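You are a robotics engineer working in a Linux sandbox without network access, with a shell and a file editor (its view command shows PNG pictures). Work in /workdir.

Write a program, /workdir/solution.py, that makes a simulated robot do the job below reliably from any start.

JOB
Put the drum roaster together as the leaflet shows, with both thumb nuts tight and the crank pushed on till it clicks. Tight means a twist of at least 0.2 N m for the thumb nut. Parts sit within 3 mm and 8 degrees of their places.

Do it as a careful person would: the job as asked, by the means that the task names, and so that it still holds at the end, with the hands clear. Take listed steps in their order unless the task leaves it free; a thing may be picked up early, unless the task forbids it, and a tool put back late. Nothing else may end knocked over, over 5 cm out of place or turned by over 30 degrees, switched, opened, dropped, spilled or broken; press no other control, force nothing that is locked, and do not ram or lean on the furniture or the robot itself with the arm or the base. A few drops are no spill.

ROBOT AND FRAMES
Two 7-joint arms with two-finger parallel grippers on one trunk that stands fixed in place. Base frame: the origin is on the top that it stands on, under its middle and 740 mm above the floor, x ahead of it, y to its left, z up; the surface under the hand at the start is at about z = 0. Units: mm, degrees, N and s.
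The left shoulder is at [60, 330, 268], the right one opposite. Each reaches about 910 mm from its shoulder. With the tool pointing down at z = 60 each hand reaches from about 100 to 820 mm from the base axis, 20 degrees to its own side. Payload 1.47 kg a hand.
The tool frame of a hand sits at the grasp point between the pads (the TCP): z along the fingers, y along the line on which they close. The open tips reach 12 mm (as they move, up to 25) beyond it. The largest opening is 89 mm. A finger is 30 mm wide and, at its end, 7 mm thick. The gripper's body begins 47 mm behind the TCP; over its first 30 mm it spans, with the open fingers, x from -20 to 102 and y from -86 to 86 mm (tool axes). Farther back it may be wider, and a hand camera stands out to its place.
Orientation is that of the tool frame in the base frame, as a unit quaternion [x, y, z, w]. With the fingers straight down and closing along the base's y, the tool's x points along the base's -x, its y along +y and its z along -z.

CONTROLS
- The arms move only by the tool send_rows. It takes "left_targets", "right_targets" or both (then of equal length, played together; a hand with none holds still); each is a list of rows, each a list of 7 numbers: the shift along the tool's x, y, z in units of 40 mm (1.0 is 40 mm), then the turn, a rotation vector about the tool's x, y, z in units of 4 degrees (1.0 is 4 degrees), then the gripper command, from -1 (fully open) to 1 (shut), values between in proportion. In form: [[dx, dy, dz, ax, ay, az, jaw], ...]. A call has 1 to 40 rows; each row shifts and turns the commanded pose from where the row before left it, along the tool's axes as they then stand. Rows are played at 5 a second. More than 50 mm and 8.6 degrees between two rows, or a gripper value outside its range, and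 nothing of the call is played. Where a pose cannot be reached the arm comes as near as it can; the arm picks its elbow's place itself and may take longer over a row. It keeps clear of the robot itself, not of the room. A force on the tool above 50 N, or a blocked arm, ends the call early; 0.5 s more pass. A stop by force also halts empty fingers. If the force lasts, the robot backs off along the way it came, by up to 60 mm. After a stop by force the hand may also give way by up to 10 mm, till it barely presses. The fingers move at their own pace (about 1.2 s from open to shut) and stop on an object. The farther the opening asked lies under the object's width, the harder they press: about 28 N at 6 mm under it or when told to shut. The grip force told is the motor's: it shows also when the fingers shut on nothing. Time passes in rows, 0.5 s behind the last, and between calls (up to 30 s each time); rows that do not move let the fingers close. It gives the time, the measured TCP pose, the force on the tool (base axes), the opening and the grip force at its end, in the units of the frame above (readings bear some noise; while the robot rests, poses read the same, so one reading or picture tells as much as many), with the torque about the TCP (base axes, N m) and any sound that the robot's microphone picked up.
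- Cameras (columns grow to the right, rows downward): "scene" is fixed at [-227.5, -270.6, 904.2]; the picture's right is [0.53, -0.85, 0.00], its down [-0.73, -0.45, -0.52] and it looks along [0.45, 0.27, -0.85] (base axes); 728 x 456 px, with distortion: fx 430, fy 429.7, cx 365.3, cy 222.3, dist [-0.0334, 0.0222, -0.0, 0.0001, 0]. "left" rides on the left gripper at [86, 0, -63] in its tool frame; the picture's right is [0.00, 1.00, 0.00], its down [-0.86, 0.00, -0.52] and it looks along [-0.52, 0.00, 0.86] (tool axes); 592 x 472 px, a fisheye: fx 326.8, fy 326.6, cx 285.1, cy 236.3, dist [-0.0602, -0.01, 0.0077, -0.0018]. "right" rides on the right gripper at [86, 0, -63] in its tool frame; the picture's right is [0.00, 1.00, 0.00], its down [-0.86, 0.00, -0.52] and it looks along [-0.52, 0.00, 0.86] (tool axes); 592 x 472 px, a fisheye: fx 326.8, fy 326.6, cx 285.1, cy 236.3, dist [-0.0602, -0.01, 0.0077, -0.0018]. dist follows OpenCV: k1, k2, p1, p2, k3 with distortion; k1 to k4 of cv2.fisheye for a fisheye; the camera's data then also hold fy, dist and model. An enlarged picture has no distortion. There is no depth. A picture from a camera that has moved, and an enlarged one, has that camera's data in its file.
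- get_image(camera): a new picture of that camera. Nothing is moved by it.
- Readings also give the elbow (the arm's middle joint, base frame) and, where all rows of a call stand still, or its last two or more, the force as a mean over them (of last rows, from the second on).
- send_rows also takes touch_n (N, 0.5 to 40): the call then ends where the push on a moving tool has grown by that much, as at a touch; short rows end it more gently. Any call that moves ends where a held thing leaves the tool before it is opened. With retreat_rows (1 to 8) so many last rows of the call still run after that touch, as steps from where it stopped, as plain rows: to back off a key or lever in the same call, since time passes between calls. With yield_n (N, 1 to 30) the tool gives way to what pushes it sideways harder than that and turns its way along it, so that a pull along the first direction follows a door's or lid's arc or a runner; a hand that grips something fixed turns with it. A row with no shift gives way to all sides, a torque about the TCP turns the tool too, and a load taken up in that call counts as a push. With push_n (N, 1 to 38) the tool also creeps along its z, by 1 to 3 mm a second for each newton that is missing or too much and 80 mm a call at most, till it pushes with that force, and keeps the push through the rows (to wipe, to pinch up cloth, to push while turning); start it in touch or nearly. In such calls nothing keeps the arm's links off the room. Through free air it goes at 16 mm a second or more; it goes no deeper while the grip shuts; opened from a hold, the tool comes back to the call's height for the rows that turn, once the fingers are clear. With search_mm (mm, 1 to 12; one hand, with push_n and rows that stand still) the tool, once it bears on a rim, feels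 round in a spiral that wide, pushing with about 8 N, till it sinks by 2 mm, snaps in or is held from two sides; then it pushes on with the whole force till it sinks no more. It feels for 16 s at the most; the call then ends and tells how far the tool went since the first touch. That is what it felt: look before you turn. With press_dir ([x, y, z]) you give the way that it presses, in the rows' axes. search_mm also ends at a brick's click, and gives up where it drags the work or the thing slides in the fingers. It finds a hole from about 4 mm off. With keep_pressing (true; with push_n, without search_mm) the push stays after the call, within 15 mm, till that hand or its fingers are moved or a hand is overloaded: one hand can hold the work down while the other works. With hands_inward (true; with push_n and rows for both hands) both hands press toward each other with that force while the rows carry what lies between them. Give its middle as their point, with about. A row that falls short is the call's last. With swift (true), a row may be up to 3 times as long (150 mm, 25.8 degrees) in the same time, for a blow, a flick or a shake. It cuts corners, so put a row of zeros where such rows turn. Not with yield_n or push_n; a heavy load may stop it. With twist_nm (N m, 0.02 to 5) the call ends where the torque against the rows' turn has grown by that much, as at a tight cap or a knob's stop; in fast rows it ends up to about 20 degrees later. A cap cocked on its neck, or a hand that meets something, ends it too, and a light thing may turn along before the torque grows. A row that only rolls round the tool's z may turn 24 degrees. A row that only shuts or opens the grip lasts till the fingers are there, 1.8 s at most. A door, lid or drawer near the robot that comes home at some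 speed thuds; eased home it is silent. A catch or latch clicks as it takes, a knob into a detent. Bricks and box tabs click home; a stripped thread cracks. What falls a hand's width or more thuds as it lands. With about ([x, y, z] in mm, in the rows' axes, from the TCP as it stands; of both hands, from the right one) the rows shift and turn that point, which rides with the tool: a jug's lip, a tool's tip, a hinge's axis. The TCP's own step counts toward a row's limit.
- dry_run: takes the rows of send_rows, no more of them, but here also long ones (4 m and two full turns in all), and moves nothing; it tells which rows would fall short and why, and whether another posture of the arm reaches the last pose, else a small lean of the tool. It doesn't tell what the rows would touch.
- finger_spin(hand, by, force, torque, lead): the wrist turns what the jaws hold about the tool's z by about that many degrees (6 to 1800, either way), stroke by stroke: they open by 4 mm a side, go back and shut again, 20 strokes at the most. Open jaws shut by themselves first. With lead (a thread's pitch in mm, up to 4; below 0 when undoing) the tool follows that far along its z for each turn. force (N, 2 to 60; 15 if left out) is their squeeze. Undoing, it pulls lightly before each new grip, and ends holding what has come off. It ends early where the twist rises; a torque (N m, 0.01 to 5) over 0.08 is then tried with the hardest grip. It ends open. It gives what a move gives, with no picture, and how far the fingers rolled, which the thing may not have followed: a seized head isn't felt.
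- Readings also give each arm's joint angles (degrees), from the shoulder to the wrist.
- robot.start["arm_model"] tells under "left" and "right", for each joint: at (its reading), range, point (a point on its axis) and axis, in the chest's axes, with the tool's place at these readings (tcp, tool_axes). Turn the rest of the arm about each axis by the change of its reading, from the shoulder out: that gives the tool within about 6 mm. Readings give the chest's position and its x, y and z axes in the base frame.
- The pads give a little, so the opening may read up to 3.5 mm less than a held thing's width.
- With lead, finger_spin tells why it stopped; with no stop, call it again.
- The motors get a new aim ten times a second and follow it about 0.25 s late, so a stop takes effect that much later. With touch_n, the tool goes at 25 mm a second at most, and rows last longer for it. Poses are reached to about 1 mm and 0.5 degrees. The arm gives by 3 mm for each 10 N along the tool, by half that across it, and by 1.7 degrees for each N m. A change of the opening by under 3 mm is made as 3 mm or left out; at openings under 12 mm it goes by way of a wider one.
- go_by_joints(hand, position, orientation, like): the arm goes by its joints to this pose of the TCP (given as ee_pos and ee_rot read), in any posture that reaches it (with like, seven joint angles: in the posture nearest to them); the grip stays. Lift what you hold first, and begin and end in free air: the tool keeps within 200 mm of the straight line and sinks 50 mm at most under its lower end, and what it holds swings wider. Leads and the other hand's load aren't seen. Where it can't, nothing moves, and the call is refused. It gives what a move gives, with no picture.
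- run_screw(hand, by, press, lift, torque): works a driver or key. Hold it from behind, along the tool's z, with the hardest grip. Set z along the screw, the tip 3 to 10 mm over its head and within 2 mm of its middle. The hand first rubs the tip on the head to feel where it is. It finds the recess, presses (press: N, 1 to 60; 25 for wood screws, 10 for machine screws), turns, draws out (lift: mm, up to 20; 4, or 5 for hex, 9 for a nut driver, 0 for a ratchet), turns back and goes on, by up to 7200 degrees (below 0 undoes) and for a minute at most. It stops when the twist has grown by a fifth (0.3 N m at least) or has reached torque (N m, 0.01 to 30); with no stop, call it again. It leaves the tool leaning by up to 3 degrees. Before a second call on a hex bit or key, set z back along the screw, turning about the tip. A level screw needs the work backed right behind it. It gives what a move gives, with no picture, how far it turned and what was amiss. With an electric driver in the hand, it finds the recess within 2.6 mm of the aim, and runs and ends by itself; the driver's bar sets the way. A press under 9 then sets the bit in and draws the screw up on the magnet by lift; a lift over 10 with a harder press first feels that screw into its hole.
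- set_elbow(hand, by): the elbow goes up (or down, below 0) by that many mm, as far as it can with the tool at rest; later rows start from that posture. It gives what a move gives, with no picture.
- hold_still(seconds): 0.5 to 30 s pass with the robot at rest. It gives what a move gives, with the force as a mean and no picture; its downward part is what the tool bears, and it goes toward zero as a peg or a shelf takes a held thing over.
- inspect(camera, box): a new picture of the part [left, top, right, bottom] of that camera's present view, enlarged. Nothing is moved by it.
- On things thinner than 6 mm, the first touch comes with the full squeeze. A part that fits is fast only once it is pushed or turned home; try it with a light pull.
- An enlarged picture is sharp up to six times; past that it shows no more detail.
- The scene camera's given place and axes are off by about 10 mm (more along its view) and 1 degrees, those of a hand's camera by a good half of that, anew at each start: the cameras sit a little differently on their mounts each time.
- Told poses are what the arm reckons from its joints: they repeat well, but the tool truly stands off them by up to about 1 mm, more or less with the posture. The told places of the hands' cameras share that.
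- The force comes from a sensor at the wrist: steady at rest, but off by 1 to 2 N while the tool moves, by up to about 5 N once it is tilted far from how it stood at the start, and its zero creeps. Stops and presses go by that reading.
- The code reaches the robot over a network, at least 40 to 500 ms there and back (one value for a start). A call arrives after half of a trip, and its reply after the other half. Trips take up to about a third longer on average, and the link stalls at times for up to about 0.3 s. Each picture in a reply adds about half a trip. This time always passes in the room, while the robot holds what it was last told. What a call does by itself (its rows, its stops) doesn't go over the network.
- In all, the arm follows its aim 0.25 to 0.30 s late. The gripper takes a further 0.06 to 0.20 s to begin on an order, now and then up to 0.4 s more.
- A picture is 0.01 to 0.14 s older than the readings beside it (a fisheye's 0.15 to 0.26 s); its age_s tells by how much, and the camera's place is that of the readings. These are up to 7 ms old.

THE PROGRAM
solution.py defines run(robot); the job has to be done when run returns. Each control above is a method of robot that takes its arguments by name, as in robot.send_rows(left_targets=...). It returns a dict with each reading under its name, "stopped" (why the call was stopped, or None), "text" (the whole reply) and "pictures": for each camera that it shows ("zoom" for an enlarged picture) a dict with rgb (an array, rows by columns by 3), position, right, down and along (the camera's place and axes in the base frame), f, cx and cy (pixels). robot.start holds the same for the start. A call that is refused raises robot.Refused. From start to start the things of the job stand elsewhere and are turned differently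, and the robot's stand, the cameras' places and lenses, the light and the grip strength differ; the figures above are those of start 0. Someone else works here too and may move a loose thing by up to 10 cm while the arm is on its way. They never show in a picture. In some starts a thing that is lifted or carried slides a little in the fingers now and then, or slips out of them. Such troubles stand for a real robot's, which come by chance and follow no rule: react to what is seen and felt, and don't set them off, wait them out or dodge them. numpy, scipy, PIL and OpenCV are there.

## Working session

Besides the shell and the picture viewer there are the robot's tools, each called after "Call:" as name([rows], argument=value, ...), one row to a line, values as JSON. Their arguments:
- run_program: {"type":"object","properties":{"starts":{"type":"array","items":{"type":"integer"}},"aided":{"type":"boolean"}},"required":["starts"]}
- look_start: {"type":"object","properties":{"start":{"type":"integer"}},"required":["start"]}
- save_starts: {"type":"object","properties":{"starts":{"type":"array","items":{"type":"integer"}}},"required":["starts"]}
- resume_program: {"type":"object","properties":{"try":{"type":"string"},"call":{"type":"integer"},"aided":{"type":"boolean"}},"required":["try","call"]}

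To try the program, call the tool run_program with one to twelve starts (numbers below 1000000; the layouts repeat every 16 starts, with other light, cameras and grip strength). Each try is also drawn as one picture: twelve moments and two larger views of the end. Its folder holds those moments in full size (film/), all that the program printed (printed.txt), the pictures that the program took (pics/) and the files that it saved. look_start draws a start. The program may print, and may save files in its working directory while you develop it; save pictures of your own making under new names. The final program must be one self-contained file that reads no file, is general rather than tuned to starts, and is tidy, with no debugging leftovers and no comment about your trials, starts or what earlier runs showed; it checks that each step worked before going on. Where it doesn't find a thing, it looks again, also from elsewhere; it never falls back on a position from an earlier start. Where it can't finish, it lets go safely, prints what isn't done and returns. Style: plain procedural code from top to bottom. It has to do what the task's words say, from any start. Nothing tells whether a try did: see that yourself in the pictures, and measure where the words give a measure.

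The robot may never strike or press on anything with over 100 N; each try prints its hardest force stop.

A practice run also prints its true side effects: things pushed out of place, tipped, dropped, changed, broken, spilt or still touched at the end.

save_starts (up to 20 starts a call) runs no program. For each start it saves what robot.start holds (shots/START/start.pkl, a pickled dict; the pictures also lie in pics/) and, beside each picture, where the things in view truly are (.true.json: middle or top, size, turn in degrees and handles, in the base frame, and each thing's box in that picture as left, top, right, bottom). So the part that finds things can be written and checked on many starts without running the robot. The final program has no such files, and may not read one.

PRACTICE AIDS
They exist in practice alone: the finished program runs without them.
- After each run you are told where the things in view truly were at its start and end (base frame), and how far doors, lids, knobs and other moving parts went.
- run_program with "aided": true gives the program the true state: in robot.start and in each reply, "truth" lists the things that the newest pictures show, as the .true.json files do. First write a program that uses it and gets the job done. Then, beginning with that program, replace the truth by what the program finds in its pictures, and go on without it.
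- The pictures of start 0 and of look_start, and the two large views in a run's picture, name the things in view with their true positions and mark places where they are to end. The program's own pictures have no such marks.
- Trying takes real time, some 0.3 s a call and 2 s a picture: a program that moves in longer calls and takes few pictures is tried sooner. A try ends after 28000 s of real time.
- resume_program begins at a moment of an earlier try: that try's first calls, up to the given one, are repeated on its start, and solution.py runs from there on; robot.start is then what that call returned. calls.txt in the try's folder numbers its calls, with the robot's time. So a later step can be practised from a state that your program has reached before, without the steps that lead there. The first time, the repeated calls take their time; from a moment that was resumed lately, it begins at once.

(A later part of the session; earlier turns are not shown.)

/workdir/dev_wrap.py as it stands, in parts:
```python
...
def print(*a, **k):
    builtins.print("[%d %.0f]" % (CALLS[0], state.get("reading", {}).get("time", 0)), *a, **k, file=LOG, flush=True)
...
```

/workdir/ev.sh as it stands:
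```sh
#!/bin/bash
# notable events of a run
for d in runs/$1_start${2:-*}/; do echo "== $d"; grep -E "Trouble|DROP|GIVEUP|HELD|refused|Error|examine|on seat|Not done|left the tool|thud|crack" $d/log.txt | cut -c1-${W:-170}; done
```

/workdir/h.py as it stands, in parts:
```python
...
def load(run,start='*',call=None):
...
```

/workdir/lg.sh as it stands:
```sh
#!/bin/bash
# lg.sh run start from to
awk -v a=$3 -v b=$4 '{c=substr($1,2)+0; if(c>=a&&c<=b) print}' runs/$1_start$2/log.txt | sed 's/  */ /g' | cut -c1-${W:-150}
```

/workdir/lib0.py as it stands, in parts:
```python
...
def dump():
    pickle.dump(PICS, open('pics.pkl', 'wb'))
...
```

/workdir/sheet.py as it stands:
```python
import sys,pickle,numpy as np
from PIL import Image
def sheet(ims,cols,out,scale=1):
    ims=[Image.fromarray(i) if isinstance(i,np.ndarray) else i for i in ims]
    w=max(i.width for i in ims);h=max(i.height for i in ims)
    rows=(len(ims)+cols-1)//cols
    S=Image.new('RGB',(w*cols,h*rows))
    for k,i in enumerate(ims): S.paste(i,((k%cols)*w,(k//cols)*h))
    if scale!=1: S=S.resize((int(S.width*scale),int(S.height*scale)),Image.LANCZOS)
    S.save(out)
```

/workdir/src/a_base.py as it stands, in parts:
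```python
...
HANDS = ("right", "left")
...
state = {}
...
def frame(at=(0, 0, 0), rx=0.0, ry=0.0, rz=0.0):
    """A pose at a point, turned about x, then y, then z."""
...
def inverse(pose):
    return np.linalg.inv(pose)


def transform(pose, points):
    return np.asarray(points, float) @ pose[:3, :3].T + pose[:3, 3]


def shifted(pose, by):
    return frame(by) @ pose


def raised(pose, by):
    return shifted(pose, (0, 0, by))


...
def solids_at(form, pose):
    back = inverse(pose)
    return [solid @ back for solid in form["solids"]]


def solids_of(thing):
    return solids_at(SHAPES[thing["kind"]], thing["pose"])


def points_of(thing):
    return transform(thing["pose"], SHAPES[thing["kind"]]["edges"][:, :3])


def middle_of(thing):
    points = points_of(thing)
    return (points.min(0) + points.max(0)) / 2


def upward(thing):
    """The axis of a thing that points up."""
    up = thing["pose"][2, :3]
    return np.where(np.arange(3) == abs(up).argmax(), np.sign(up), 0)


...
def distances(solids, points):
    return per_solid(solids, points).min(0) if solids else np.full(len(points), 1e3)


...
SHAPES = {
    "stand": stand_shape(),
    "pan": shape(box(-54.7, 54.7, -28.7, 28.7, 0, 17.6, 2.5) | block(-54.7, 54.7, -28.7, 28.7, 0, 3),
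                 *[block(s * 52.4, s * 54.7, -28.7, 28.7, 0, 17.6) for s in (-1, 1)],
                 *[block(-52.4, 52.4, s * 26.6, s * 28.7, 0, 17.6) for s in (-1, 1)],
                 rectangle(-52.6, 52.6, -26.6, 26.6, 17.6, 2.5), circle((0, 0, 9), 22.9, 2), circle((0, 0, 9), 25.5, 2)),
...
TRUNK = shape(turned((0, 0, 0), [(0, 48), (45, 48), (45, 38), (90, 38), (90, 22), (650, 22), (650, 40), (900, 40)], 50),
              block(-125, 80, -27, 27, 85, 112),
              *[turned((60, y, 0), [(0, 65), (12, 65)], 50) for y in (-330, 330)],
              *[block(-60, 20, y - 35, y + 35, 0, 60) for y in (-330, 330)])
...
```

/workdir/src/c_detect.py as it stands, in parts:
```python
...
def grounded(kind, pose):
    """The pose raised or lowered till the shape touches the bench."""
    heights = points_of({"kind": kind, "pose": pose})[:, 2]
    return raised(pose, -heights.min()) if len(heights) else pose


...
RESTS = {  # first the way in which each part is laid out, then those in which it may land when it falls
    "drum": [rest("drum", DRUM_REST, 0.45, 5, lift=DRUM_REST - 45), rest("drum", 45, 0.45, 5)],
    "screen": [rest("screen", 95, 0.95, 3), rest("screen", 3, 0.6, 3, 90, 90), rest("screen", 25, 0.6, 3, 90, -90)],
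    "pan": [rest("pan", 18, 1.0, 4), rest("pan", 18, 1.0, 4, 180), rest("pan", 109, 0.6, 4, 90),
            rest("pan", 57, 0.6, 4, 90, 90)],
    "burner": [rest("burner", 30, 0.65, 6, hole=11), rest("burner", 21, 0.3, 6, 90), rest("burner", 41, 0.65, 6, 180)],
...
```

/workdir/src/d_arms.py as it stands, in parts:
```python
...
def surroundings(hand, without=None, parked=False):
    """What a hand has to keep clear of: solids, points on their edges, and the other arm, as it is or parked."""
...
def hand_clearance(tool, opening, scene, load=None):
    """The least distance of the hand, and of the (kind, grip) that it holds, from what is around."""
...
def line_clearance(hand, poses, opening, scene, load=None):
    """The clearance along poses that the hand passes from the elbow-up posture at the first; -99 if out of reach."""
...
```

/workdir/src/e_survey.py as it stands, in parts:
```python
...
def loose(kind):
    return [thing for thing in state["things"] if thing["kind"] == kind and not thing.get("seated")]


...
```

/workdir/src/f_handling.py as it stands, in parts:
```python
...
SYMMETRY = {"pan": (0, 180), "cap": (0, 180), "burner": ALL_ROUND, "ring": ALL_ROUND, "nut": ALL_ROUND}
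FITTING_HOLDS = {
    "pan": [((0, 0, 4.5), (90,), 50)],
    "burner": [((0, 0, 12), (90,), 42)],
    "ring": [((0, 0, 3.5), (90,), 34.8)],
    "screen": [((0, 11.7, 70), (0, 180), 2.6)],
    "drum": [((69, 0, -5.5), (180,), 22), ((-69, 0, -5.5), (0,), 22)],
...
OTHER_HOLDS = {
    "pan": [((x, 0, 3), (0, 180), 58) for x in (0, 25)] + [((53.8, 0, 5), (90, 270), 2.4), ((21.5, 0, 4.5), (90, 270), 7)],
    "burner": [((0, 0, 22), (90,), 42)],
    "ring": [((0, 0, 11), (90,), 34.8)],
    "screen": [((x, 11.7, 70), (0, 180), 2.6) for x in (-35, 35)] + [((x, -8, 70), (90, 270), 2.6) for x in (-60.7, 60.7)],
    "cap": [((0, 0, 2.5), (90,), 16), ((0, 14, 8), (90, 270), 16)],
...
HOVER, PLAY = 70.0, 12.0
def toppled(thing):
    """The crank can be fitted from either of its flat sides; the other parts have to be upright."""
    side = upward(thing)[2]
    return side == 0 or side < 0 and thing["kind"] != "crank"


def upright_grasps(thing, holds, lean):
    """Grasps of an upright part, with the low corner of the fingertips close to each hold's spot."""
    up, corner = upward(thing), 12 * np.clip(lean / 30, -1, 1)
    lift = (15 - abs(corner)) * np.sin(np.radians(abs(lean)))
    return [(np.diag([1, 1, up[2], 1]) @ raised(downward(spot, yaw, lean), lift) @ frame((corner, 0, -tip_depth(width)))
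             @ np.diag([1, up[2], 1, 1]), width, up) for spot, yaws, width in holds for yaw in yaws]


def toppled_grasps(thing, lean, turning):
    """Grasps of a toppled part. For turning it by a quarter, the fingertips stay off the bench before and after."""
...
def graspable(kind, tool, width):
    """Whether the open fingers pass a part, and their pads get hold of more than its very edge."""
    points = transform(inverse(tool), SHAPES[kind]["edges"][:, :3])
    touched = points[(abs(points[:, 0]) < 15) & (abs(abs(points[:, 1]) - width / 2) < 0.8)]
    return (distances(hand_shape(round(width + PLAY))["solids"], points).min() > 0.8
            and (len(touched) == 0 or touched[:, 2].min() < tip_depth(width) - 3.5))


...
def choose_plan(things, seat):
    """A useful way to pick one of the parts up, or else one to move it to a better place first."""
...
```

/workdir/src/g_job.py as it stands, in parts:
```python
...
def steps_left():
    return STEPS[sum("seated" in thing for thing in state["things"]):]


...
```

Call:
run_program(starts=[39,43,44,46,47], aided=true)

```text
start 39: the program ran to its end; ended at 1412 s after 535 calls; force stops 0; side effects: none; picture: runs/025_start39/film.png
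truly, at the start (base frame, mm): chaff pan middle [215.0, -191.0, 9.0], turned -98.0 degrees; spirit burner middle [430.0, -3.0, 21.0], turned 113.0 degrees; flame ring middle [190.0, -353.0, 9.0], turned -159.0 degrees; wind screen middle [146.0, 109.0, 48.0], turned -42.0 degrees; roasting drum middle [362.0, -363.0, 52.0], turned -88.0 degrees; bearing cap middle [254.0, 153.0, 7.0], turned 86.0 degrees; bearing cap middle [317.0, 84.0, 7.0], turned 69.0 degrees; thumb nut middle [280.0, 16.0, 7.0], turned -153.0 degrees; thumb nut middle [112.0, -216.0, 7.0], turned 151.0 degrees; roaster crank middle [430.0, -500.0, 11.0], turned -84.0 degrees; drum rest middle [353.0, -363.0, 6.0], turned -88.0 degrees
truly, at the end (base frame, mm): chaff pan middle [352.0, -176.0, 15.0], turned 83.0 degrees; spirit burner middle [352.0, -175.0, 30.0], turned -22.0 degrees; flame ring middle [352.0, -175.0, 51.0], turned 124.0 degrees; wind screen middle [395.0, -181.0, 54.0], turned -97.0 degrees; roasting drum middle [350.0, -183.0, 125.0], turned -7.0 degrees; bearing cap middle [342.0, -260.0, 132.0], turned -97.0 degrees; bearing cap middle [362.0, -91.0, 132.0], turned 83.0 degrees; thumb nut middle [379.0, -93.0, 146.0], turned 47.0 degrees; thumb nut middle [359.0, -262.0, 146.0], turned 33.0 degrees; roaster crank middle [334.0, -304.0, 98.0], turned 173.0 degrees; ring burr middle [367.0, 709.0, 13.0], turned -97.0 degrees; grounds drawer middle [352.0, 409.0, 22.0], turned -97.0 degrees; mill hopper middle [506.0, 733.0, 28.0], turned -97.0 degrees; burr spindle middle [496.0, 401.0, 67.0], turned -97.0 degrees

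start 43: the program ran to its end; ended at 1106 s after 441 calls; force stops 0; side effects: none; picture: runs/025_start43/film.png
truly, at the start (base frame, mm): chaff pan middle [139.0, -184.0, 9.0], turned 33.0 degrees; spirit burner middle [466.0, 59.0, 21.0], turned -100.0 degrees; flame ring middle [323.0, 110.0, 9.0], turned -150.0 degrees; wind screen middle [155.0, 164.0, 48.0], turned -56.0 degrees; roasting drum middle [391.0, -308.0, 52.0], turned -84.0 degrees; bearing cap middle [392.0, 298.0, 7.0], turned -17.0 degrees; bearing cap middle [122.0, -9.0, 7.0], turned 129.0 degrees; thumb nut middle [238.0, -61.0, 7.0], turned 171.0 degrees; thumb nut middle [265.0, 81.0, 7.0], turned 163.0 degrees; roaster crank middle [477.0, -412.0, 11.0], turned -110.0 degrees; drum rest middle [382.0, -309.0, 6.0], turned -84.0 degrees; leaflet middle [637.0, -22.0, 133.0], turned -85.0 degrees
truly, at the end (base frame, mm): chaff pan middle [374.0, -86.0, 15.0], turned -83.0 degrees; spirit burner middle [374.0, -86.0, 30.0], turned 17.0 degrees; flame ring middle [374.0, -85.0, 51.0], turned 47.0 degrees; wind screen middle [417.0, -80.0, 54.0], turned -84.0 degrees; roasting drum middle [374.0, -93.0, 125.0], turned -173.0 degrees; bearing cap middle [364.0, -1.0, 132.0], turned 97.0 degrees; bearing cap middle [384.0, -171.0, 132.0], turned 96.0 degrees; thumb nut middle [401.0, -168.0, 146.0], turned 0.0 degrees; thumb nut middle [382.0, 1.0, 146.0], turned -88.0 degrees; roaster crank middle [386.0, -215.0, 98.0], turned -173.0 degrees; burr spindle middle [380.0, 509.0, 67.0], turned -83.0 degrees; leaflet middle [559.0, 691.0, 133.0], turned -83.0 degrees; drilled block middle [380.0, 509.0, 10.0], turned -83.0 degrees; grounds drawer middle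 [238.0, 482.0, 22.0], turned -83.0 degrees; mill hopper middle [312.0, 833.0, 28.0], turned -83.0 degrees; mill crank middle [345.0, 399.0, 15.0], turned 7.0 degrees

start 44: the program ran to its end; ended at 1069 s after 423 calls; force stops 0; side effects: none; picture: runs/025_start44/film.png
truly, at the start (base frame, mm): chaff pan middle [223.0, 122.0, 9.0], turned 20.0 degrees; spirit burner middle [389.0, 130.0, 21.0], turned -115.0 degrees; flame ring middle [224.0, 38.0, 9.0], turned 85.0 degrees; wind screen middle [535.0, 266.0, 48.0], turned -126.0 degrees; roasting drum middle [397.0, -231.0, 52.0], turned -92.0 degrees; bearing cap middle [490.0, 24.0, 7.0], turned -83.0 degrees; bearing cap middle [450.0, 115.0, 7.0], turned 19.0 degrees; thumb nut middle [354.0, 219.0, 7.0], turned -14.0 degrees; thumb nut middle [227.0, 272.0, 7.0], turned -175.0 degrees; roaster crank middle [471.0, -333.0, 11.0], turned 178.0 degrees; mill crank middle [401.0, 436.0, 15.0], turned 0.0 degrees; leaflet middle [643.0, -51.0, 133.0], turned -90.0 degrees; wooden crank grip middle [279.0, 437.0, 19.0], turned -90.0 degrees; burr spindle middle [450.0, 541.0, 67.0], turned -90.0 degrees; grounds drawer middle [306.0, 532.0, 22.0], turned -90.0 degrees; drilled block middle [450.0, 541.0, 10.0], turned -90.0 degrees
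truly, at the end (base frame, mm): chaff pan middle [370.0, -49.0, 15.0], turned 90.0 degrees; spirit burner middle [370.0, -49.0, 30.0], turned 33.0 degrees; wind screen middle [414.0, -50.0, 54.0], turned -90.0 degrees; roasting drum middle [369.0, -56.0, 125.0], turned 179.0 degrees; bearing cap middle [369.0, -134.0, 132.0], turned 90.0 degrees; bearing cap middle [371.0, 37.0, 132.0], turned 89.0 degrees; thumb nut middle [388.0, 36.0, 146.0], turned 84.0 degrees; thumb nut middle [387.0, -134.0, 146.0], turned 55.0 degrees; roaster crank middle [368.0, -178.0, 98.0], turned 177.0 degrees; burr spindle middle [450.0, 541.0, 67.0], turned -90.0 degrees; grounds drawer middle [306.0, 532.0, 22.0], turned -90.0 degrees; drilled block middle [450.0, 541.0, 10.0], turned -90.0 degrees; wooden crank grip middle [279.0, 437.0, 19.0], turned -90.0 degrees; mill crank middle [401.0, 436.0, 15.0], turned 0.0 degrees

start 46: the program ran to its end; ended at 1156 s after 397 calls; force stops 0; side effects: none; picture: runs/025_start46/film.png
truly, at the start (base frame, mm): chaff pan middle [124.0, 46.0, 9.0], turned 37.0 degrees; spirit burner middle [426.0, 320.0, 21.0], turned -5.0 degrees; flame ring middle [203.0, -117.0, 9.0], turned 148.0 degrees; wind screen middle [221.0, 432.0, 48.0], turned 86.0 degrees; roasting drum middle [359.0, -75.0, 52.0], turned -77.0 degrees; bearing cap middle [302.0, 420.0, 7.0], turned -34.0 degrees; bearing cap middle [180.0, 222.0, 7.0], turned -114.0 degrees; thumb nut middle [261.0, 263.0, 7.0], turned -132.0 degrees; thumb nut middle [434.0, 185.0, 7.0], turned -15.0 degrees; roaster crank middle [110.0, -146.0, 11.0], turned -45.0 degrees; leaflet middle [590.0, 135.0, 133.0], turned -84.0 degrees; drum rest middle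 [351.0, -77.0, 6.0], turned -77.0 degrees
truly, at the end (base frame, mm):

start 47: the program ran to its end; ended at 1179 s after 478 calls; force stops 0; side effects: none; picture: runs/025_start47/film.png
truly, at the start (base frame, mm): chaff pan middle [152.0, -25.0, 9.0], turned -70.0 degrees; spirit burner middle [164.0, 237.0, 21.0], turned 128.0 degrees; flame ring middle [246.0, -80.0, 9.0], turned 35.0 degrees; wind screen middle [295.0, 261.0, 48.0], turned 87.0 degrees; roasting drum middle [326.0, -192.0, 52.0], turned -88.0 degrees; bearing cap middle [423.0, 354.0, 7.0], turned 3.0 degrees; bearing cap middle [371.0, 263.0, 7.0], turned 35.0 degrees; thumb nut middle [207.0, 147.0, 7.0], turned 165.0 degrees; thumb nut middle [442.0, 192.0, 7.0], turned -12.0 degrees; roaster crank middle [121.0, -197.0, 11.0], turned 35.0 degrees; leaflet middle [598.0, 67.0, 133.0], turned -85.0 degrees; drum rest middle [317.0, -192.0, 6.0], turned -88.0 degrees
truly, at the end (base frame, mm): chaff pan middle [326.0, 42.0, 15.0], turned 95.0 degrees; spirit burner middle [326.0, 41.0, 30.0], turned -107.0 degrees; flame ring middle [326.0, 41.0, 51.0], turned -129.0 degrees; wind screen middle [370.0, 46.0, 54.0], turned -85.0 degrees; roasting drum middle [326.0, 34.0, 125.0], turned 5.0 degrees; bearing cap middle [318.0, 127.0, 132.0], turned 95.0 degrees; bearing cap middle [333.0, -43.0, 132.0], turned -85.0 degrees; thumb nut middle [336.0, 128.0, 146.0], turned 168.0 degrees; thumb nut middle [351.0, -41.0, 146.0], turned 73.0 degrees; roaster crank middle [336.0, -88.0, 98.0], turned -175.0 degrees; burr spindle middle [346.0, 636.0, 67.0], turned -85.0 degrees; drilled block middle [346.0, 636.0, 10.0], turned -85.0 degrees; mill crank middle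 [308.0, 527.0, 15.0], turned 5.0 degrees; grounds drawer middle [204.0, 613.0, 22.0], turned -85.0 degrees; wooden crank grip middle [186.0, 516.0, 19.0], turned -85.0 degrees; leaflet middle [529.0, 814.0, 133.0], turned -85.0 degrees
```

```bash
cd /workdir; sed -i 's/examine|on seat/examine|on seat|TRUTH-X/' ev.sh; W=130 ./ev.sh 025; grep -c "inspect" runs/025_start*/log.txt; ls runs/025_start46; cat runs/025_start46/printed.txt; grep TRUTH runs/025_start46/log.txt | tail -4
```

```text
== runs/025_start39/
[149 309]    . send r 7  [277.1, -474.7, 91.7] F [-0.2, 0.1, 0.0] T [-0.01, -0.03, 0.0] w 0.0   stopped in row 5 (right hand): the
[149 309] Trouble: the right hand did not get through: stopped in row 5 (right hand): the held thing left the tool; the commanded 
[166 344] examine ring [ 288. -471.    9.] [0. 0. 1.] 0 103
[176 368]    . send r 7  [286.7, -471.2, 97.6] F [0.1, -0.2, 0.1] T [0.02, 0.03, 0.0] w 0.0   stopped in row 6 (right hand): the h
[176 368] Trouble: the right hand did not get through: stopped in row 6 (right hand): the held thing left the tool; the commanded 
[193 402] examine ring [ 289. -472.    9.] [0. 0. 1.] 0 122
[231 488] HELD wind screen [ 0.9 11.2 51.   1. ] [ 395. -180.  219.]
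[256 536] HELD roasting drum [-57.6   0.3  22.2  86. ] [ 351. -183.  247.]
[337 691]    . send r 7  [280.5, 15.9, 98.2] F [-0.2, -0.1, 0.3] T [0.0, -0.03, -0.02] w 0.0   stopped in row 6 (right hand): the 
[337 691] Trouble: the right hand did not get through: stopped in row 6 (right hand): the held thing left the tool; the commanded 
[364 746] examine nut [245.   2.   7.] [ 0.  0. -1.] 0 82
[396 813] examine nut [254.   8.  12.] [1. 0. 0.] 0 45
[407 839]   ! go_by_joints refused it found no way there; nothing moved [315.286812405731, 54.6938338429418, 62.22110035164671] [2
[428 882] examine nut [255.   6.   7.] [0. 0. 1.] 0 55
== runs/025_start43/
[331 587]    . go_b l 0  [261.6, -55.1, 263.8] F [-0.2, -0.5, -0.2] T [0.07, -0.04, -0.01] w 0.0 [ 58  -8   4 119   1  69 -32] [ 4
[331 587] Trouble: the left hand was stopped: stopped (left hand): the held thing left the tool; the commanded pose is now the mea
[355 630] examine nut [258. -55.   7.] [0. 0. 1.] 0 72
== runs/025_start44/
[107 188] HELD spirit burner [ 1.3  0.  20.8  0. ] [369. -49. 164.]
[239 418]    . send l 7  [487.7, 53.2, 91.6] F [0.6, 0.0, -0.9] T [-0.07, 0.07, -0.05] w 36.0   stopped in row 7 (left hand): the 
[239 418] Trouble: the left hand did not get through: stopped in row 7 (left hand): the held thing left the tool; the commanded po
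[258 457] examine cap [488.  60.   7.] [0. 0. 1.] 0 82
[324 742]    . send r 3  [228.3, 270.4, 38.6] F [0.1, 0.8, 1.1] T [-0.15, -0.01, -0.01] w 0.0   stopped in row 1 (right hand): the
[324 742] Trouble: the nut was not grasped properly.
[347 779] examine nut [237. 283.   6.] [0. 0. 1.] 0 94
== runs/025_start46/
[101 182]    . go_b r 0  [291.2, 18.3, 214.2] F [0.9, -0.3, 2.7] T [0.07, 0.11, 0.02] w 28.0 [ 59 -10  -3 130  -1  58   8] [ 20 -3
[101 182] Trouble: the right hand was stopped: stopped (right hand): the held thing left the tool; the commanded pose is now the m
[125 232] examine pan [325. -16.   9.] [ 0.  0. -1.] 0 127
[125 232] Trouble: there is no room to grasp the pan.
[140 282] examine pan [325. -16.   8.] [ 0.  0. -1.] 0 118
[140 282] Trouble: there is no room to grasp the pan.
[155 333] examine pan [325. -16.   9.] [ 0.  0. -1.] 0 119
[155 333] Trouble: there is no room to grasp the pan.
[170 383] examine pan [325. -16.   8.] [ 0.  0. -1.] 0 116
[170 383] Trouble: there is no room to grasp the pan.
[185 434] examine pan [324. -16.   9.] [ 0.  0. -1.] 0 121
[185 434] Trouble: there is no room to grasp the pan.
[200 484] examine pan [324. -16.   8.] [ 0.  0. -1.] 0 123
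[200 484] Trouble: there is no room to grasp the pan.
[215 536] examine pan [325. -16.   9.] [ 0.  0. -1.] 0 128
[215 536] Trouble: there is no room to grasp the pan.
[230 586] examine pan [324. -16.   9.] [ 0.  0. -1.] 0 128
[230 586] Trouble: there is no room to grasp the pan.
[245 636] examine pan [325. -16.   9.] [ 0.  0. -1.] 0 126
[245 636] Trouble: there is no room to grasp the pan.
[260 685] examine pan [325. -16.   8.] [ 0.  0. -1.] 0 124
[260 685] Trouble: there is no room to grasp the pan.
[275 735] examine pan [325. -16.   8.] [ 0.  0. -1.] 0 128
[275 735] Trouble: there is no room to grasp the pan.
[290 785] examine pan [324. -16.   8.] [ 0.  0. -1.] 0 119
[290 785] Trouble: there is no room to grasp the pan.
[305 836] examine pan [325. -16.   9.] [ 0.  0. -1.] 0 121
[305 836] Trouble: there is no room to grasp the pan.
[320 886] examine pan [325. -16.   8.] [ 0.  0. -1.] 0 114
[320 886] Trouble: there is no room to grasp the pan.
[335 936] examine pan [325. -16.   9.] [ 0.  0. -1.] 0 122
[335 936] Trouble: there is no room to grasp the pan.
[350 986] examine pan [325. -16.   9.] [ 0.  0. -1.] 0 125
[350 986] Trouble: there is no room to grasp the pan.
[365 1036] examine pan [324. -16.   9.] [ 0.  0. -1.] 0 121
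[365 1036] Trouble: there is no room to grasp the pan.
[380 1086] examine pan [324. -16.   8.] [ 0.  0. -1.] 0 122
[380 1086] Trouble: there is no room to grasp the pan.
[395 1137] examine pan [325. -16.   9.] [ 0.  0. -1.] 0 121
[395 1137] Trouble: there is no room to grasp the pan.
[397 1156] Not done: pan, burner, ring, screen, drum, cap, cap, nut, nut, crank
== runs/025_start47/
[79 130]    . go_b l 0  [161.2, -24.3, 267.1] F [0.1, 0.0, 0.2] T [0.0, 0.01, -0.01] w 17.6 [ 72 -21   2 131   1  70  84] [  47  -
[79 130] Trouble: the left hand was stopped: stopped (left hand): the held thing left the tool; the commanded pose is now the meas
[96 167] examine pan [160. -26.   9.] [0. 0. 1.] 0 404
[134 251] Trouble: the burner is not where it was.
[162 304] examine burner [106. 194.  20.] [0. 0. 1.] 0 136
[174 331]    . go_b l 0  [179.6, 70.1, 117.0] F [-0.3, 0.0, -0.1] T [0.0, -0.05, -0.03] w 7.2 [ 58  -7  -2 144  12  67  21] [ 56  
[174 331] Trouble: the left hand was stopped: stopped (left hand): the held thing left the tool; the commanded pose is now the mea
[196 370] examine burner [168. 104.  20.] [0. 0. 1.] 0 193
[344 622] HELD bearing cap [ 0.1  0.1 21.5  2. ] [335. -44. 248.]
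runs/025_start39/log.txt:10
runs/025_start43/log.txt:10
runs/025_start44/log.txt:10
runs/025_start46/log.txt:0
runs/025_start47/log.txt:10
calls.txt
film
film.png
log.txt
pics
pics.pkl
printed.txt
solution.py
[86 158] TRUTH chaff pan [134.0, 122.0, 9.0] -8.0 0
[101 182] TRUTH chaff pan [325.0, -17.0, 10.0] 14.0 180
```

View /workdir/runs/025_start46/film.png

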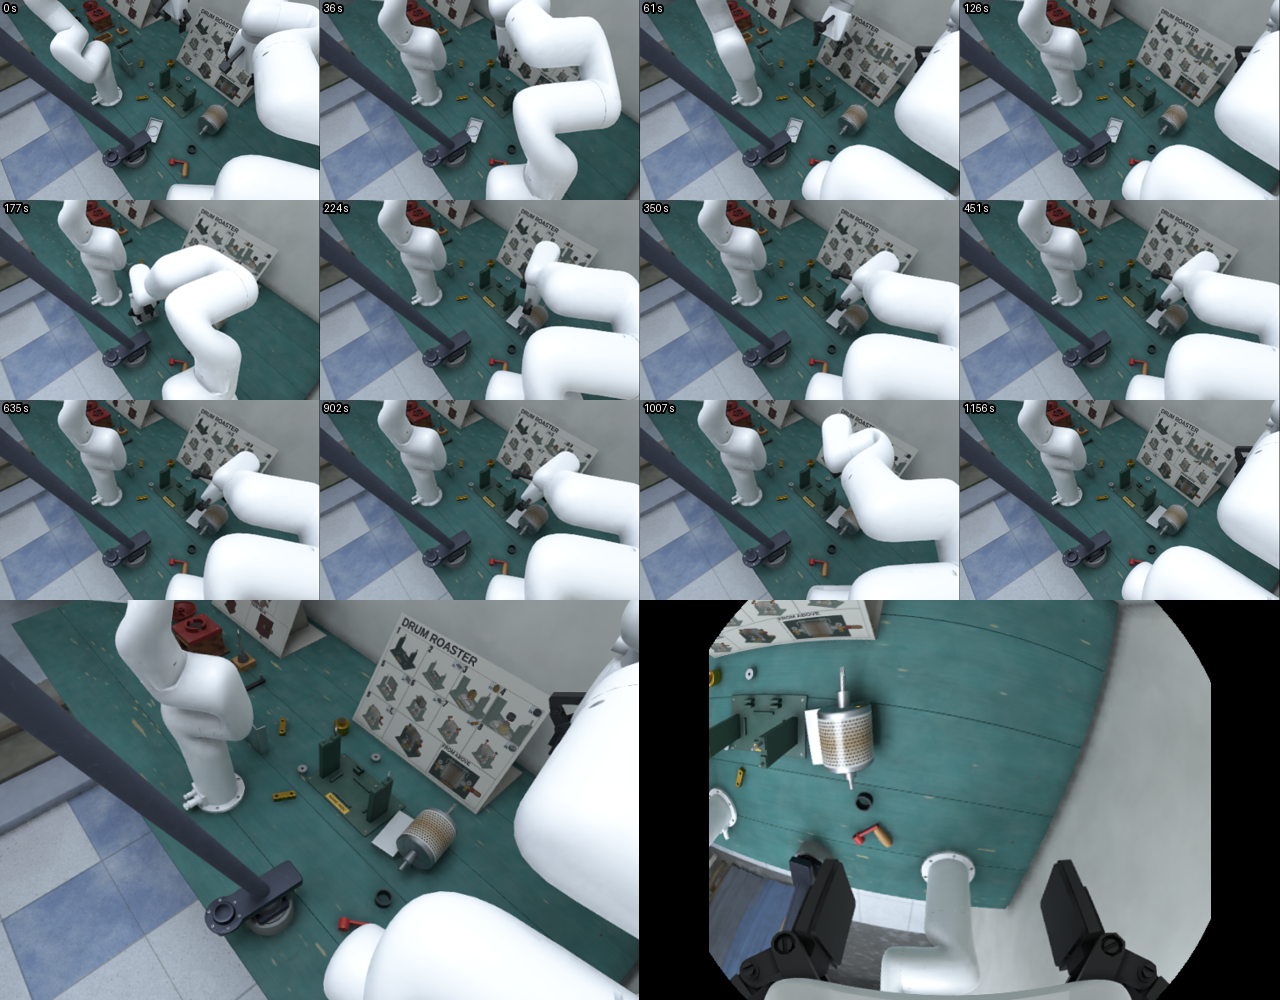

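```bash
cd /workdir && cat > mkcases.py <<'P'
# random resting places of fallen parts, in states taken from real runs
exec(open('h.py').read())
rng=np.random.default_rng(1); cases=[]
for r,s in [(22,6),(22,32),(22,33),(22,34),(22,35),(25,39),(25,43),(25,44),(25,47)]:
    d=pickle.load(open(f'runs/{r:03d}_start{s}/pics.pkl','rb')); seen=set()
    for c in sorted(d['snaps']):
        state.clear(); state.update(pickle.loads(d['snaps'][c])); state.setdefault('tried',[]); state['tried']=[]
        n=len(steps_left())
        if n==0 or n in seen or state['plan']: continue
        seen.add(n); kind,seat=steps_left()[0][:2]
        if not loose(kind): continue
        th=loose(kind)[0]; others=[o for o in state['things'] if o is not th]
        solids=[x for o in others for x in solids_of(o)]+TRUNK['solids']+state['walls']; pts=np.concatenate([points_of(o) for o in others])
        S=state['stand']['pose']; home=th['pose']
        def hit(p): 
            return distances(solids,points_of(th|{'pose':p})).min()<0 or distances(solids_at(SHAPES[kind],p),pts).min()<0
        for k in range(3):
            while True:
                rs=RESTS[kind][kind=='drum':]; w=np.array([0.15 if (l['tilt']==90 and (kind in('pan','crank') or kind=='cap' and l['spin'])) else 1 for l in rs]); ly=rs[rng.choice(len(rs),p=w/w.sum())]
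                u=rng.random(); p=(home[:3,3]*(1-u)+(S@seat)[:3,3]*u+rng.normal(0,35,3)-middle_of(ly))*(1,1,0)
                pose=frame(p+middle_of(ly),rz=rng.uniform(0,360))@shifted(ly['pose'],-middle_of(ly))
                if hit(raised(pose,.2)):
                    pose=raised(pose,6.1); l=transform(inverse(S),middle_of(th|{'pose':pose}))
                    if abs(l[0])>108 or not -58<l[1]<70: continue
                if not hit(raised(pose,.2)): break
            a=rng.uniform(0,6.3); v=2*np.array([np.cos(a),np.sin(a),0])
            for i in range(int(rng.exponential(40 if kind in('nut','ring','cap','burner') else 15))*(grounded(kind,pose)[2,3]>pose[2,3]-1)):
                if hit(raised(shifted(pose,v),.2)): break
                pose=shifted(pose,v)
            th['pose']=pose; state['case']=th; st={k:v for k,v in state.items()}
            import zlib; cases.append(zlib.compress(pickle.dumps(st),1))
        th['pose']=home
pickle.dump(cases,open('cases.pkl','wb')); print(len(cases))
P
cat > t13.py <<'P'
exec(open('h.py').read())
import zlib
cases=pickle.load(open('cases.pkl','rb'))
def get(i):
    state.clear(); state.update(pickle.loads(zlib.decompress(cases[i]))); state['tried']=[]; return state['case']
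if len(sys.argv)>1:
  for i in eval(sys.argv[1]):
    th=get(i); t=time.time(); S=state['stand']['pose']; things=state['things']
    near=[(o['kind'],round(distances(solids_of(o),points_of(th)).min())) for o in things if o is not th and distances(solids_of(o),points_of(th)).min()<25]
    try: p=choose_plan([th],steps_left()[0][1]); res='OK %s %d %s'%(p['hand'][0],p['merit'],'seat' if 'seat' in p else p['thing']['kind'] if p['thing'] is not th else 'move')
    except Trouble: res='FAIL'
    print(i,res,th['kind'],upward(th).astype(int),'S',transform(inverse(S),middle_of(th)).round().astype(int),'W',middle_of(th)[:2].round().astype(int),near,'trunk',round(distances(TRUNK['solids'],points_of(th)).min()),'%.0fs'%(time.time()-t),flush=True)
P
export OMP_NUM_THREADS=1; python mkcases.py; (python t13.py "range(0,len(cases),2)" > /tmp/a.txt 2>&1 &) ; python t13.py "range(1,len(cases),2)" > /tmp/b.txt 2>&1; sleep 20; cat /tmp/a.txt /tmp/b.txt | awk '{print $2}' | sort | uniq -c; cat /tmp/a.txt /tmp/b.txt | grep FAIL | sort -k3,3 -s | sed 's/  */ /g'
```

```text
270
     28 FAIL
    242 OK
34 FAIL burner [1 0 0] S [-241 -256 15] W [118 264] [] trunk 4 1s
33 FAIL burner [1 0 0] S [-107 -83 15] W [276 113] [('stand', 4), ('screen', 1)] trunk 173 1s
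213 FAIL burner [1 0 0] S [-91 -3 22] W [367 42] [('stand', 1), ('pan', 13)] trunk 263 1s
78 FAIL cap [ 0 0 -1] S [-91 41 7] W [400 -82] [('stand', 0), ('screen', 7), ('pan', 21)] trunk 295 5s
106 FAIL cap [0 0 1] S [-58 -46 7] W [308 -46] [('stand', 0), ('pan', 8), ('burner', 18)] trunk 217 3s
108 FAIL cap [ 0 0 -1] S [ 58 -46 7] W [ 317 -163] [('stand', 0), ('pan', 7), ('burner', 18)] trunk 219 4s
140 FAIL cap [1 0 0] S [105 2 8] W [ 322 -165] [('stand', 0)] trunk 214 2s
230 FAIL cap [0 0 1] S [53 91 1] W [ 461 -103] [('stand', 1), ('screen', 15)] trunk 361 2s
72 FAIL drum [0 0 1] S [156 54 38] W [ 391 -329] [('stand', 7), ('leaflet', 9), ('drum rest', 12)] trunk 163 0s
102 FAIL drum [0 0 1] S [150 -79 39] W [ 292 -256] [('stand', 1), ('drum rest', 17), ('crank', 20)] trunk 73 0s
134 FAIL drum [0 0 1] S [ 20 -222 39] W [105 -63] [] trunk 0 0s
224 FAIL drum [0 0 1] S [-22 110 39] W [480 -28] [('stand', 2), ('leaflet', 22), ('screen', 2), ('cap', 0)] trunk 349 0s
73 FAIL drum [0 0 1] S [156 -34 38] W [ 304 -322] [('stand', 6), ('crank', 22)] trunk 75 0s
133 FAIL drum [0 0 1] S [ 77 -101 39] W [ 221 -129] [('stand', 0), ('pan', 16), ('burner', 5), ('ring', 9)] trunk 86 0s
163 FAIL drum [0 0 1] S [207 -64 38] W [ 264 -374] [('stand', 25), ('drum rest', 2)] trunk 79 0s
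82 FAIL nut [1 0 0] S [-43 -57 12] W [ 298 -122] [('stand', 0), ('pan', 15), ('burner', 17)] trunk 205 2s
114 FAIL nut [1 0 0] S [-410 -203 6] W [123 292] [] trunk 3 0s
206 FAIL nut [ 0 0 -1] S [103 34 7] W [ 419 -184] [('stand', 0)] trunk 311 10s
264 FAIL nut [ 0 0 -1] S [-37 83 1] W [405 86] [('stand', 0), ('screen', 14)] trunk 313 13s
266 FAIL nut [1 0 0] S [35 82 6] W [411 14] [('stand', 1), ('screen', 13)] trunk 320 1s
23 FAIL nut [0 0 1] S [-47 -48 7] W [319 -26] [('stand', 0), ('pan', 8), ('burner', 18)] trunk 227 9s
81 FAIL nut [1 0 0] S [ 2 -70 6] W [ 281 -165] [('stand', 1), ('burner', 17)] trunk 189 1s
231 FAIL nut [ 0 0 -1] S [-621 125 1] W [502 571] [] trunk 423 1s
6 FAIL ring [1 0 0] S [108 -37 17] W [ 338 -180] [('stand', 0), ('drum', 19)] trunk 232 1s
36 FAIL ring [1 0 0] S [104 -70 11] W [268 -99] [('stand', 0)] trunk 174 1s
38 FAIL ring [1 0 0] S [ 265 -288 11] W [ 35 -236] [] trunk 13 0s
246 FAIL ring [ 0 0 -1] S [180 -64 3] W [ 278 -144] [('drum', 2), ('drum rest', 1)] trunk 181 9s
67 FAIL ring [1 0 0] S [234 -90 11] W [ 241 -395] [('crank', 1)] trunk 108 1s
```

```bash
cd /workdir && cat > t14.py <<'P'
import sys; args=sys.argv[1:]; sys.argv=sys.argv[:1]
exec(open('t13.py').read())
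for i in eval(args[0]):
    if i<0: load(25,46,125); th=state['last seen']; state['things'].append(th)
    else: th=get(i)
    kind=th['kind']; holds=FITTING_HOLDS[kind]+OTHER_HOLDS.get(kind,[]); out=[]
    spins=[frame(rz=s) for s in (SYMMETRY.get(kind,(0,)) if upward(th)[2] else (0,15,-15) if kind in('ring','burner') else (0,))] if kind!='drum' else [frame(rx=s) for s in (0,15,-15,30,-30)]
    for hand in HANDS:
        scene=surroundings(hand,th,parked=True)
        for shift,lean,play in itertools.product((0,10,-10,20,-20),(0,15,-15,25,-25,-35,35,45,55,65,75),(12,6)):
            G=toppled_grasps(th,lean,False) if toppled(th) else upright_grasps(th,holds,lean)
            for tool,width,up in G:
                tool=shifted(tool,shift*np.cross(tool[:3,1],up))
                if not graspable(kind,tool,width) or abs(shift)>10 and kind not in('pan',) or kind=='drum' and (shift or lean): continue
                for k,sp in enumerate(spins):
                    T=th['pose']@sp@tool; a=hand_clearance(T,width+play,scene); b=c=-99
                    if a>0:
                        poses=[T@frame((0,0,-back)) for back in np.linspace(HOVER,0,4)]
                        b=line_clearance(hand,poses,width+play,scene)
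                        if b>0:
                            *l,r=(hand_clearance(p,width,scene,(kind,inverse(tool))) for p in poses); c=min(l)+4-min(r,0)
                    out.append((min(a,b,c),min(a,b),a,shift,lean,play,k if len(spins)<6 else 0))
    def best(f,j=0):
        o=[x for x in out if f(x)]; return round(max([x[j] for x in o],default=-99),1)
    o=max(out)
    print(i,kind,upward(th).astype(int),'all',best(lambda x:1),'nolift',best(lambda x:1,1),'handonly',best(lambda x:1,2),'| play12',best(lambda x:x[5]==12),'oldlean',best(lambda x:-25<=x[4]<=55),'noroll',best(lambda x:x[6]==0 or kind in('cap','pan')),o[3:],flush=True)
P
export OMP_NUM_THREADS=1; (python t14.py "[-1,34,33,213,78,106,108,140,230,72,102,134,224,73,133,163,82,114]" > /tmp/a.txt 2>&1 &) ; python t14.py "[206,264,266,23,81,231,6,36,38,246,67]" > /tmp/b.txt 2>&1; sleep 5; cat /tmp/a.txt /tmp/b.txt
```

```text
-1 pan [ 0  0 -1] all 1.6 nolift 5.9 handonly 5.9 | play12 1.6 oldlean 1.6 noroll 1.6 (10, -15, 12, 0)
34 burner [1 0 0] all 10.6 nolift 10.6 handonly 12.0 | play12 10.6 oldlean 10.6 noroll 9.4 (-10, -15, 12, 2)
33 burner [1 0 0] all -99 nolift -99 handonly -1.2 | play12 -99 oldlean -99 noroll -99 (10, 65, 6, 2)
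213 burner [1 0 0] all -9.7 nolift 2.7 handonly 2.7 | play12 -9.7 oldlean -9.7 noroll -9.7 (-10, -35, 12, 0)
78 cap [ 0  0 -1] all -99 nolift -99 handonly -5.5 | play12 -99 oldlean -99 noroll -99 (10, 55, 6, 1)
106 cap [0 0 1] all 0.6 nolift 0.6 handonly 1.7 | play12 0.6 oldlean -99 noroll 0.6 (-10, -35, 12, 0)
108 cap [ 0  0 -1] all -99 nolift -99 handonly 2.2 | play12 -99 oldlean -99 noroll -99 (10, 65, 12, 1)
140 cap [1 0 0] all 4.7 nolift 4.7 handonly 4.7 | play12 4.7 oldlean -99 noroll 4.7 (-10, -35, 12, 0)
230 cap [0 0 1] all 2.7 nolift 2.7 handonly 2.7 | play12 0.6 oldlean 2.7 noroll 2.7 (10, 45, 6, 0)
72 drum [0 0 1] all 13.0 nolift 13.0 handonly 13.0 | play12 12.7 oldlean 13.0 noroll 0.5 (0, 0, 6, 3)
102 drum [0 0 1] all 16.9 nolift 16.9 handonly 19.7 | play12 15.0 oldlean 16.9 noroll -99 (0, 0, 6, 3)
134 drum [0 0 1] all 3.5 nolift 39.4 handonly 57.8 | play12 3.5 oldlean 3.5 noroll -9.4 (0, 0, 12, 3)
224 drum [0 0 1] all 10.9 nolift 10.9 handonly 12.5 | play12 8.7 oldlean 10.9 noroll 1.2 (0, 0, 6, 1)
73 drum [0 0 1] all 15.2 nolift 15.2 handonly 27.0 | play12 14.2 oldlean 15.2 noroll -99 (0, 0, 6, 3)
133 drum [0 0 1] all 1.5 nolift 1.5 handonly 29.0 | play12 1.5 oldlean 1.5 noroll -99 (0, 0, 12, 2)
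163 drum [0 0 1] all 13.9 nolift 63.3 handonly 67.1 | play12 13.9 oldlean 13.9 noroll -99 (0, 0, 6, 1)
82 nut [1 0 0] all -99 nolift -99 handonly 5.6 | play12 -99 oldlean -99 noroll -99 (-10, -35, 6, 0)
114 nut [1 0 0] all -99 nolift -99 handonly -2.7 | play12 -99 oldlean -99 noroll -99 (-10, 25, 12, 0)
206 nut [ 0  0 -1] all 1.9 nolift 1.9 handonly 1.9 | play12 1.9 oldlean 1.7 noroll 1.9 (0, -35, 12, 0)
264 nut [ 0  0 -1] all -99 nolift -99 handonly -2.1 | play12 -99 oldlean -99 noroll -99 (10, -15, 12, 0)
266 nut [1 0 0] all -99 nolift -99 handonly 1.3 | play12 -99 oldlean -99 noroll -99 (10, 45, 12, 0)
23 nut [0 0 1] all 4.3 nolift 4.3 handonly 4.3 | play12 4.3 oldlean -99 noroll 4.3 (0, -35, 12, 0)
81 nut [1 0 0] all -99 nolift -2.2 handonly 12.4 | play12 -99 oldlean -99 noroll -99 (-10, -15, 12, 0)
231 nut [ 0  0 -1] all -99 nolift -99 handonly 0.3 | play12 -99 oldlean -99 noroll -99 (10, -25, 12, 0)
6 ring [1 0 0] all 2.6 nolift 2.6 handonly 2.6 | play12 2.6 oldlean 2.6 noroll -99 (0, 15, 12, 2)
36 ring [1 0 0] all 4.2 nolift 4.2 handonly 4.2 | play12 4.2 oldlean 4.2 noroll 0.7 (0, 0, 12, 2)
38 ring [1 0 0] all 6.9 nolift 6.9 handonly 10.0 | play12 6.5 oldlean 6.1 noroll 6.9 (-10, -35, 6, 0)
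246 ring [ 0  0 -1] all 1.5 nolift 6.4 handonly 6.4 | play12 1.5 oldlean 1.5 noroll 1.5 (0, -25, 12, 0)
67 ring [1 0 0] all 0.7 nolift 0.7 handonly 7.4 | play12 0.7 oldlean 0.7 noroll -99 (10, 25, 12, 2)
```

```bash
cd /workdir && W=200 ./lg.sh 025 44 314 326 | grep -v "send . 2 "; grep -E "TRUTH thumb|\] nut " runs/025_start44/log.txt | cut -c1-120
```

```text
[314 724] . go_b l 0 [329.6, 597.7, 397.7] F [1.0, -0.7, -0.2] T [0.11, 0.14, -0.01] w 41.2 [-43 -17 -2 107 0 91 0] [-45 -17 0 107 0 91 0]
[316 727] . send r 3 [388.9, -520.4, 397.9] F [0.1, 1.1, 0.1] T [-0.14, 0.0, -0.03] w 37.3 
[317 730] . go_b r 0 [542.9, -123.1, 267.7] F [0.1, 0.8, 0.3] T [-0.11, 0.02, -0.02] w 37.3 [ 10 5 10 106 7 64 -25] [ 20 5 0 106 8 64 -25]
[318 732] . go_b r 0 [233.9, 253.2, 102.8] F [0.2, 1.5, -0.4] T [-0.17, 0.04, 0.01] w 37.3 [ 69 27 2 106 14 36 -49] [ 71 27 0 105 16 37 -51]
[320 734] sight nut [ 0.81 -0.33 0.04 -0.02 0. 0. ] 0.81
[321 738] . send r 11 {'touch_n': 6} [228.9, 264.8, 60.0] F [0.1, 1.0, 0.1] T [-0.14, 0.0, 0.0] w 37.3 
[322 738] sight nut [-0.31 0.18 0.01 -0.02 -0.01 0. ] 0.79
[323 740] . send r 6 {'touch_n': 6} [227.5, 270.6, 35.8] F [0.0, 1.0, 0.4] T [-0.14, -0.01, -0.01] w 37.3 
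[324 742] TRUTH thumb nut [234.0, 280.0, 8.0] 146.0 7
[324 742] . send r 3 [228.3, 270.4, 38.6] F [0.1, 0.8, 1.1] T [-0.15, -0.01, -0.01] w 0.0 stopped in row 1 (right hand): the held thing left the tool; the commanded pose is now the measured one
[324 742] Trouble: the nut was not grasped properly.
[324 742] SNAP
[325 744] . send r 5 [228.5, 270.6, 38.6] F [0.2, 1.1, 0.7] T [-0.16, 0.02, 0.01] w 0.0 
[326 746] . send r 3 [228.4, 270.6, 38.8] F [-0.2, 1.0, 0.8] T [-0.17, 0.0, 0.0] w 4.0 
[283 510] nut left 25 13 False
[307 615] TRUTH thumb nut [388.0, 36.0, 149.0] -11.0 0
[308 678] TRUTH thumb nut [388.0, 36.0, 146.0] 169.0 0
[313 718] nut right 25 8 (array([254.  , 226.81,   0.  ]), array([0., 0., 1.]))
[324 742] TRUTH thumb nut [234.0, 280.0, 8.0] 146.0 7
[327 747] TRUTH thumb nut [236.0, 283.0, 7.0] 146.0 0
[347 779] nut left 25 9 (array([302.  , 250.81,   0.  ]), array([0., 0., 1.]))
[363 810] TRUTH thumb nut [301.0, 251.0, 7.0] 146.0 0
[366 814] nut left 25 13 False
[388 910] TRUTH thumb nut [387.0, -134.0, 149.0] 108.0 0
[390 1007] TRUTH thumb nut [387.0, -134.0, 146.0] 59.0 0
```

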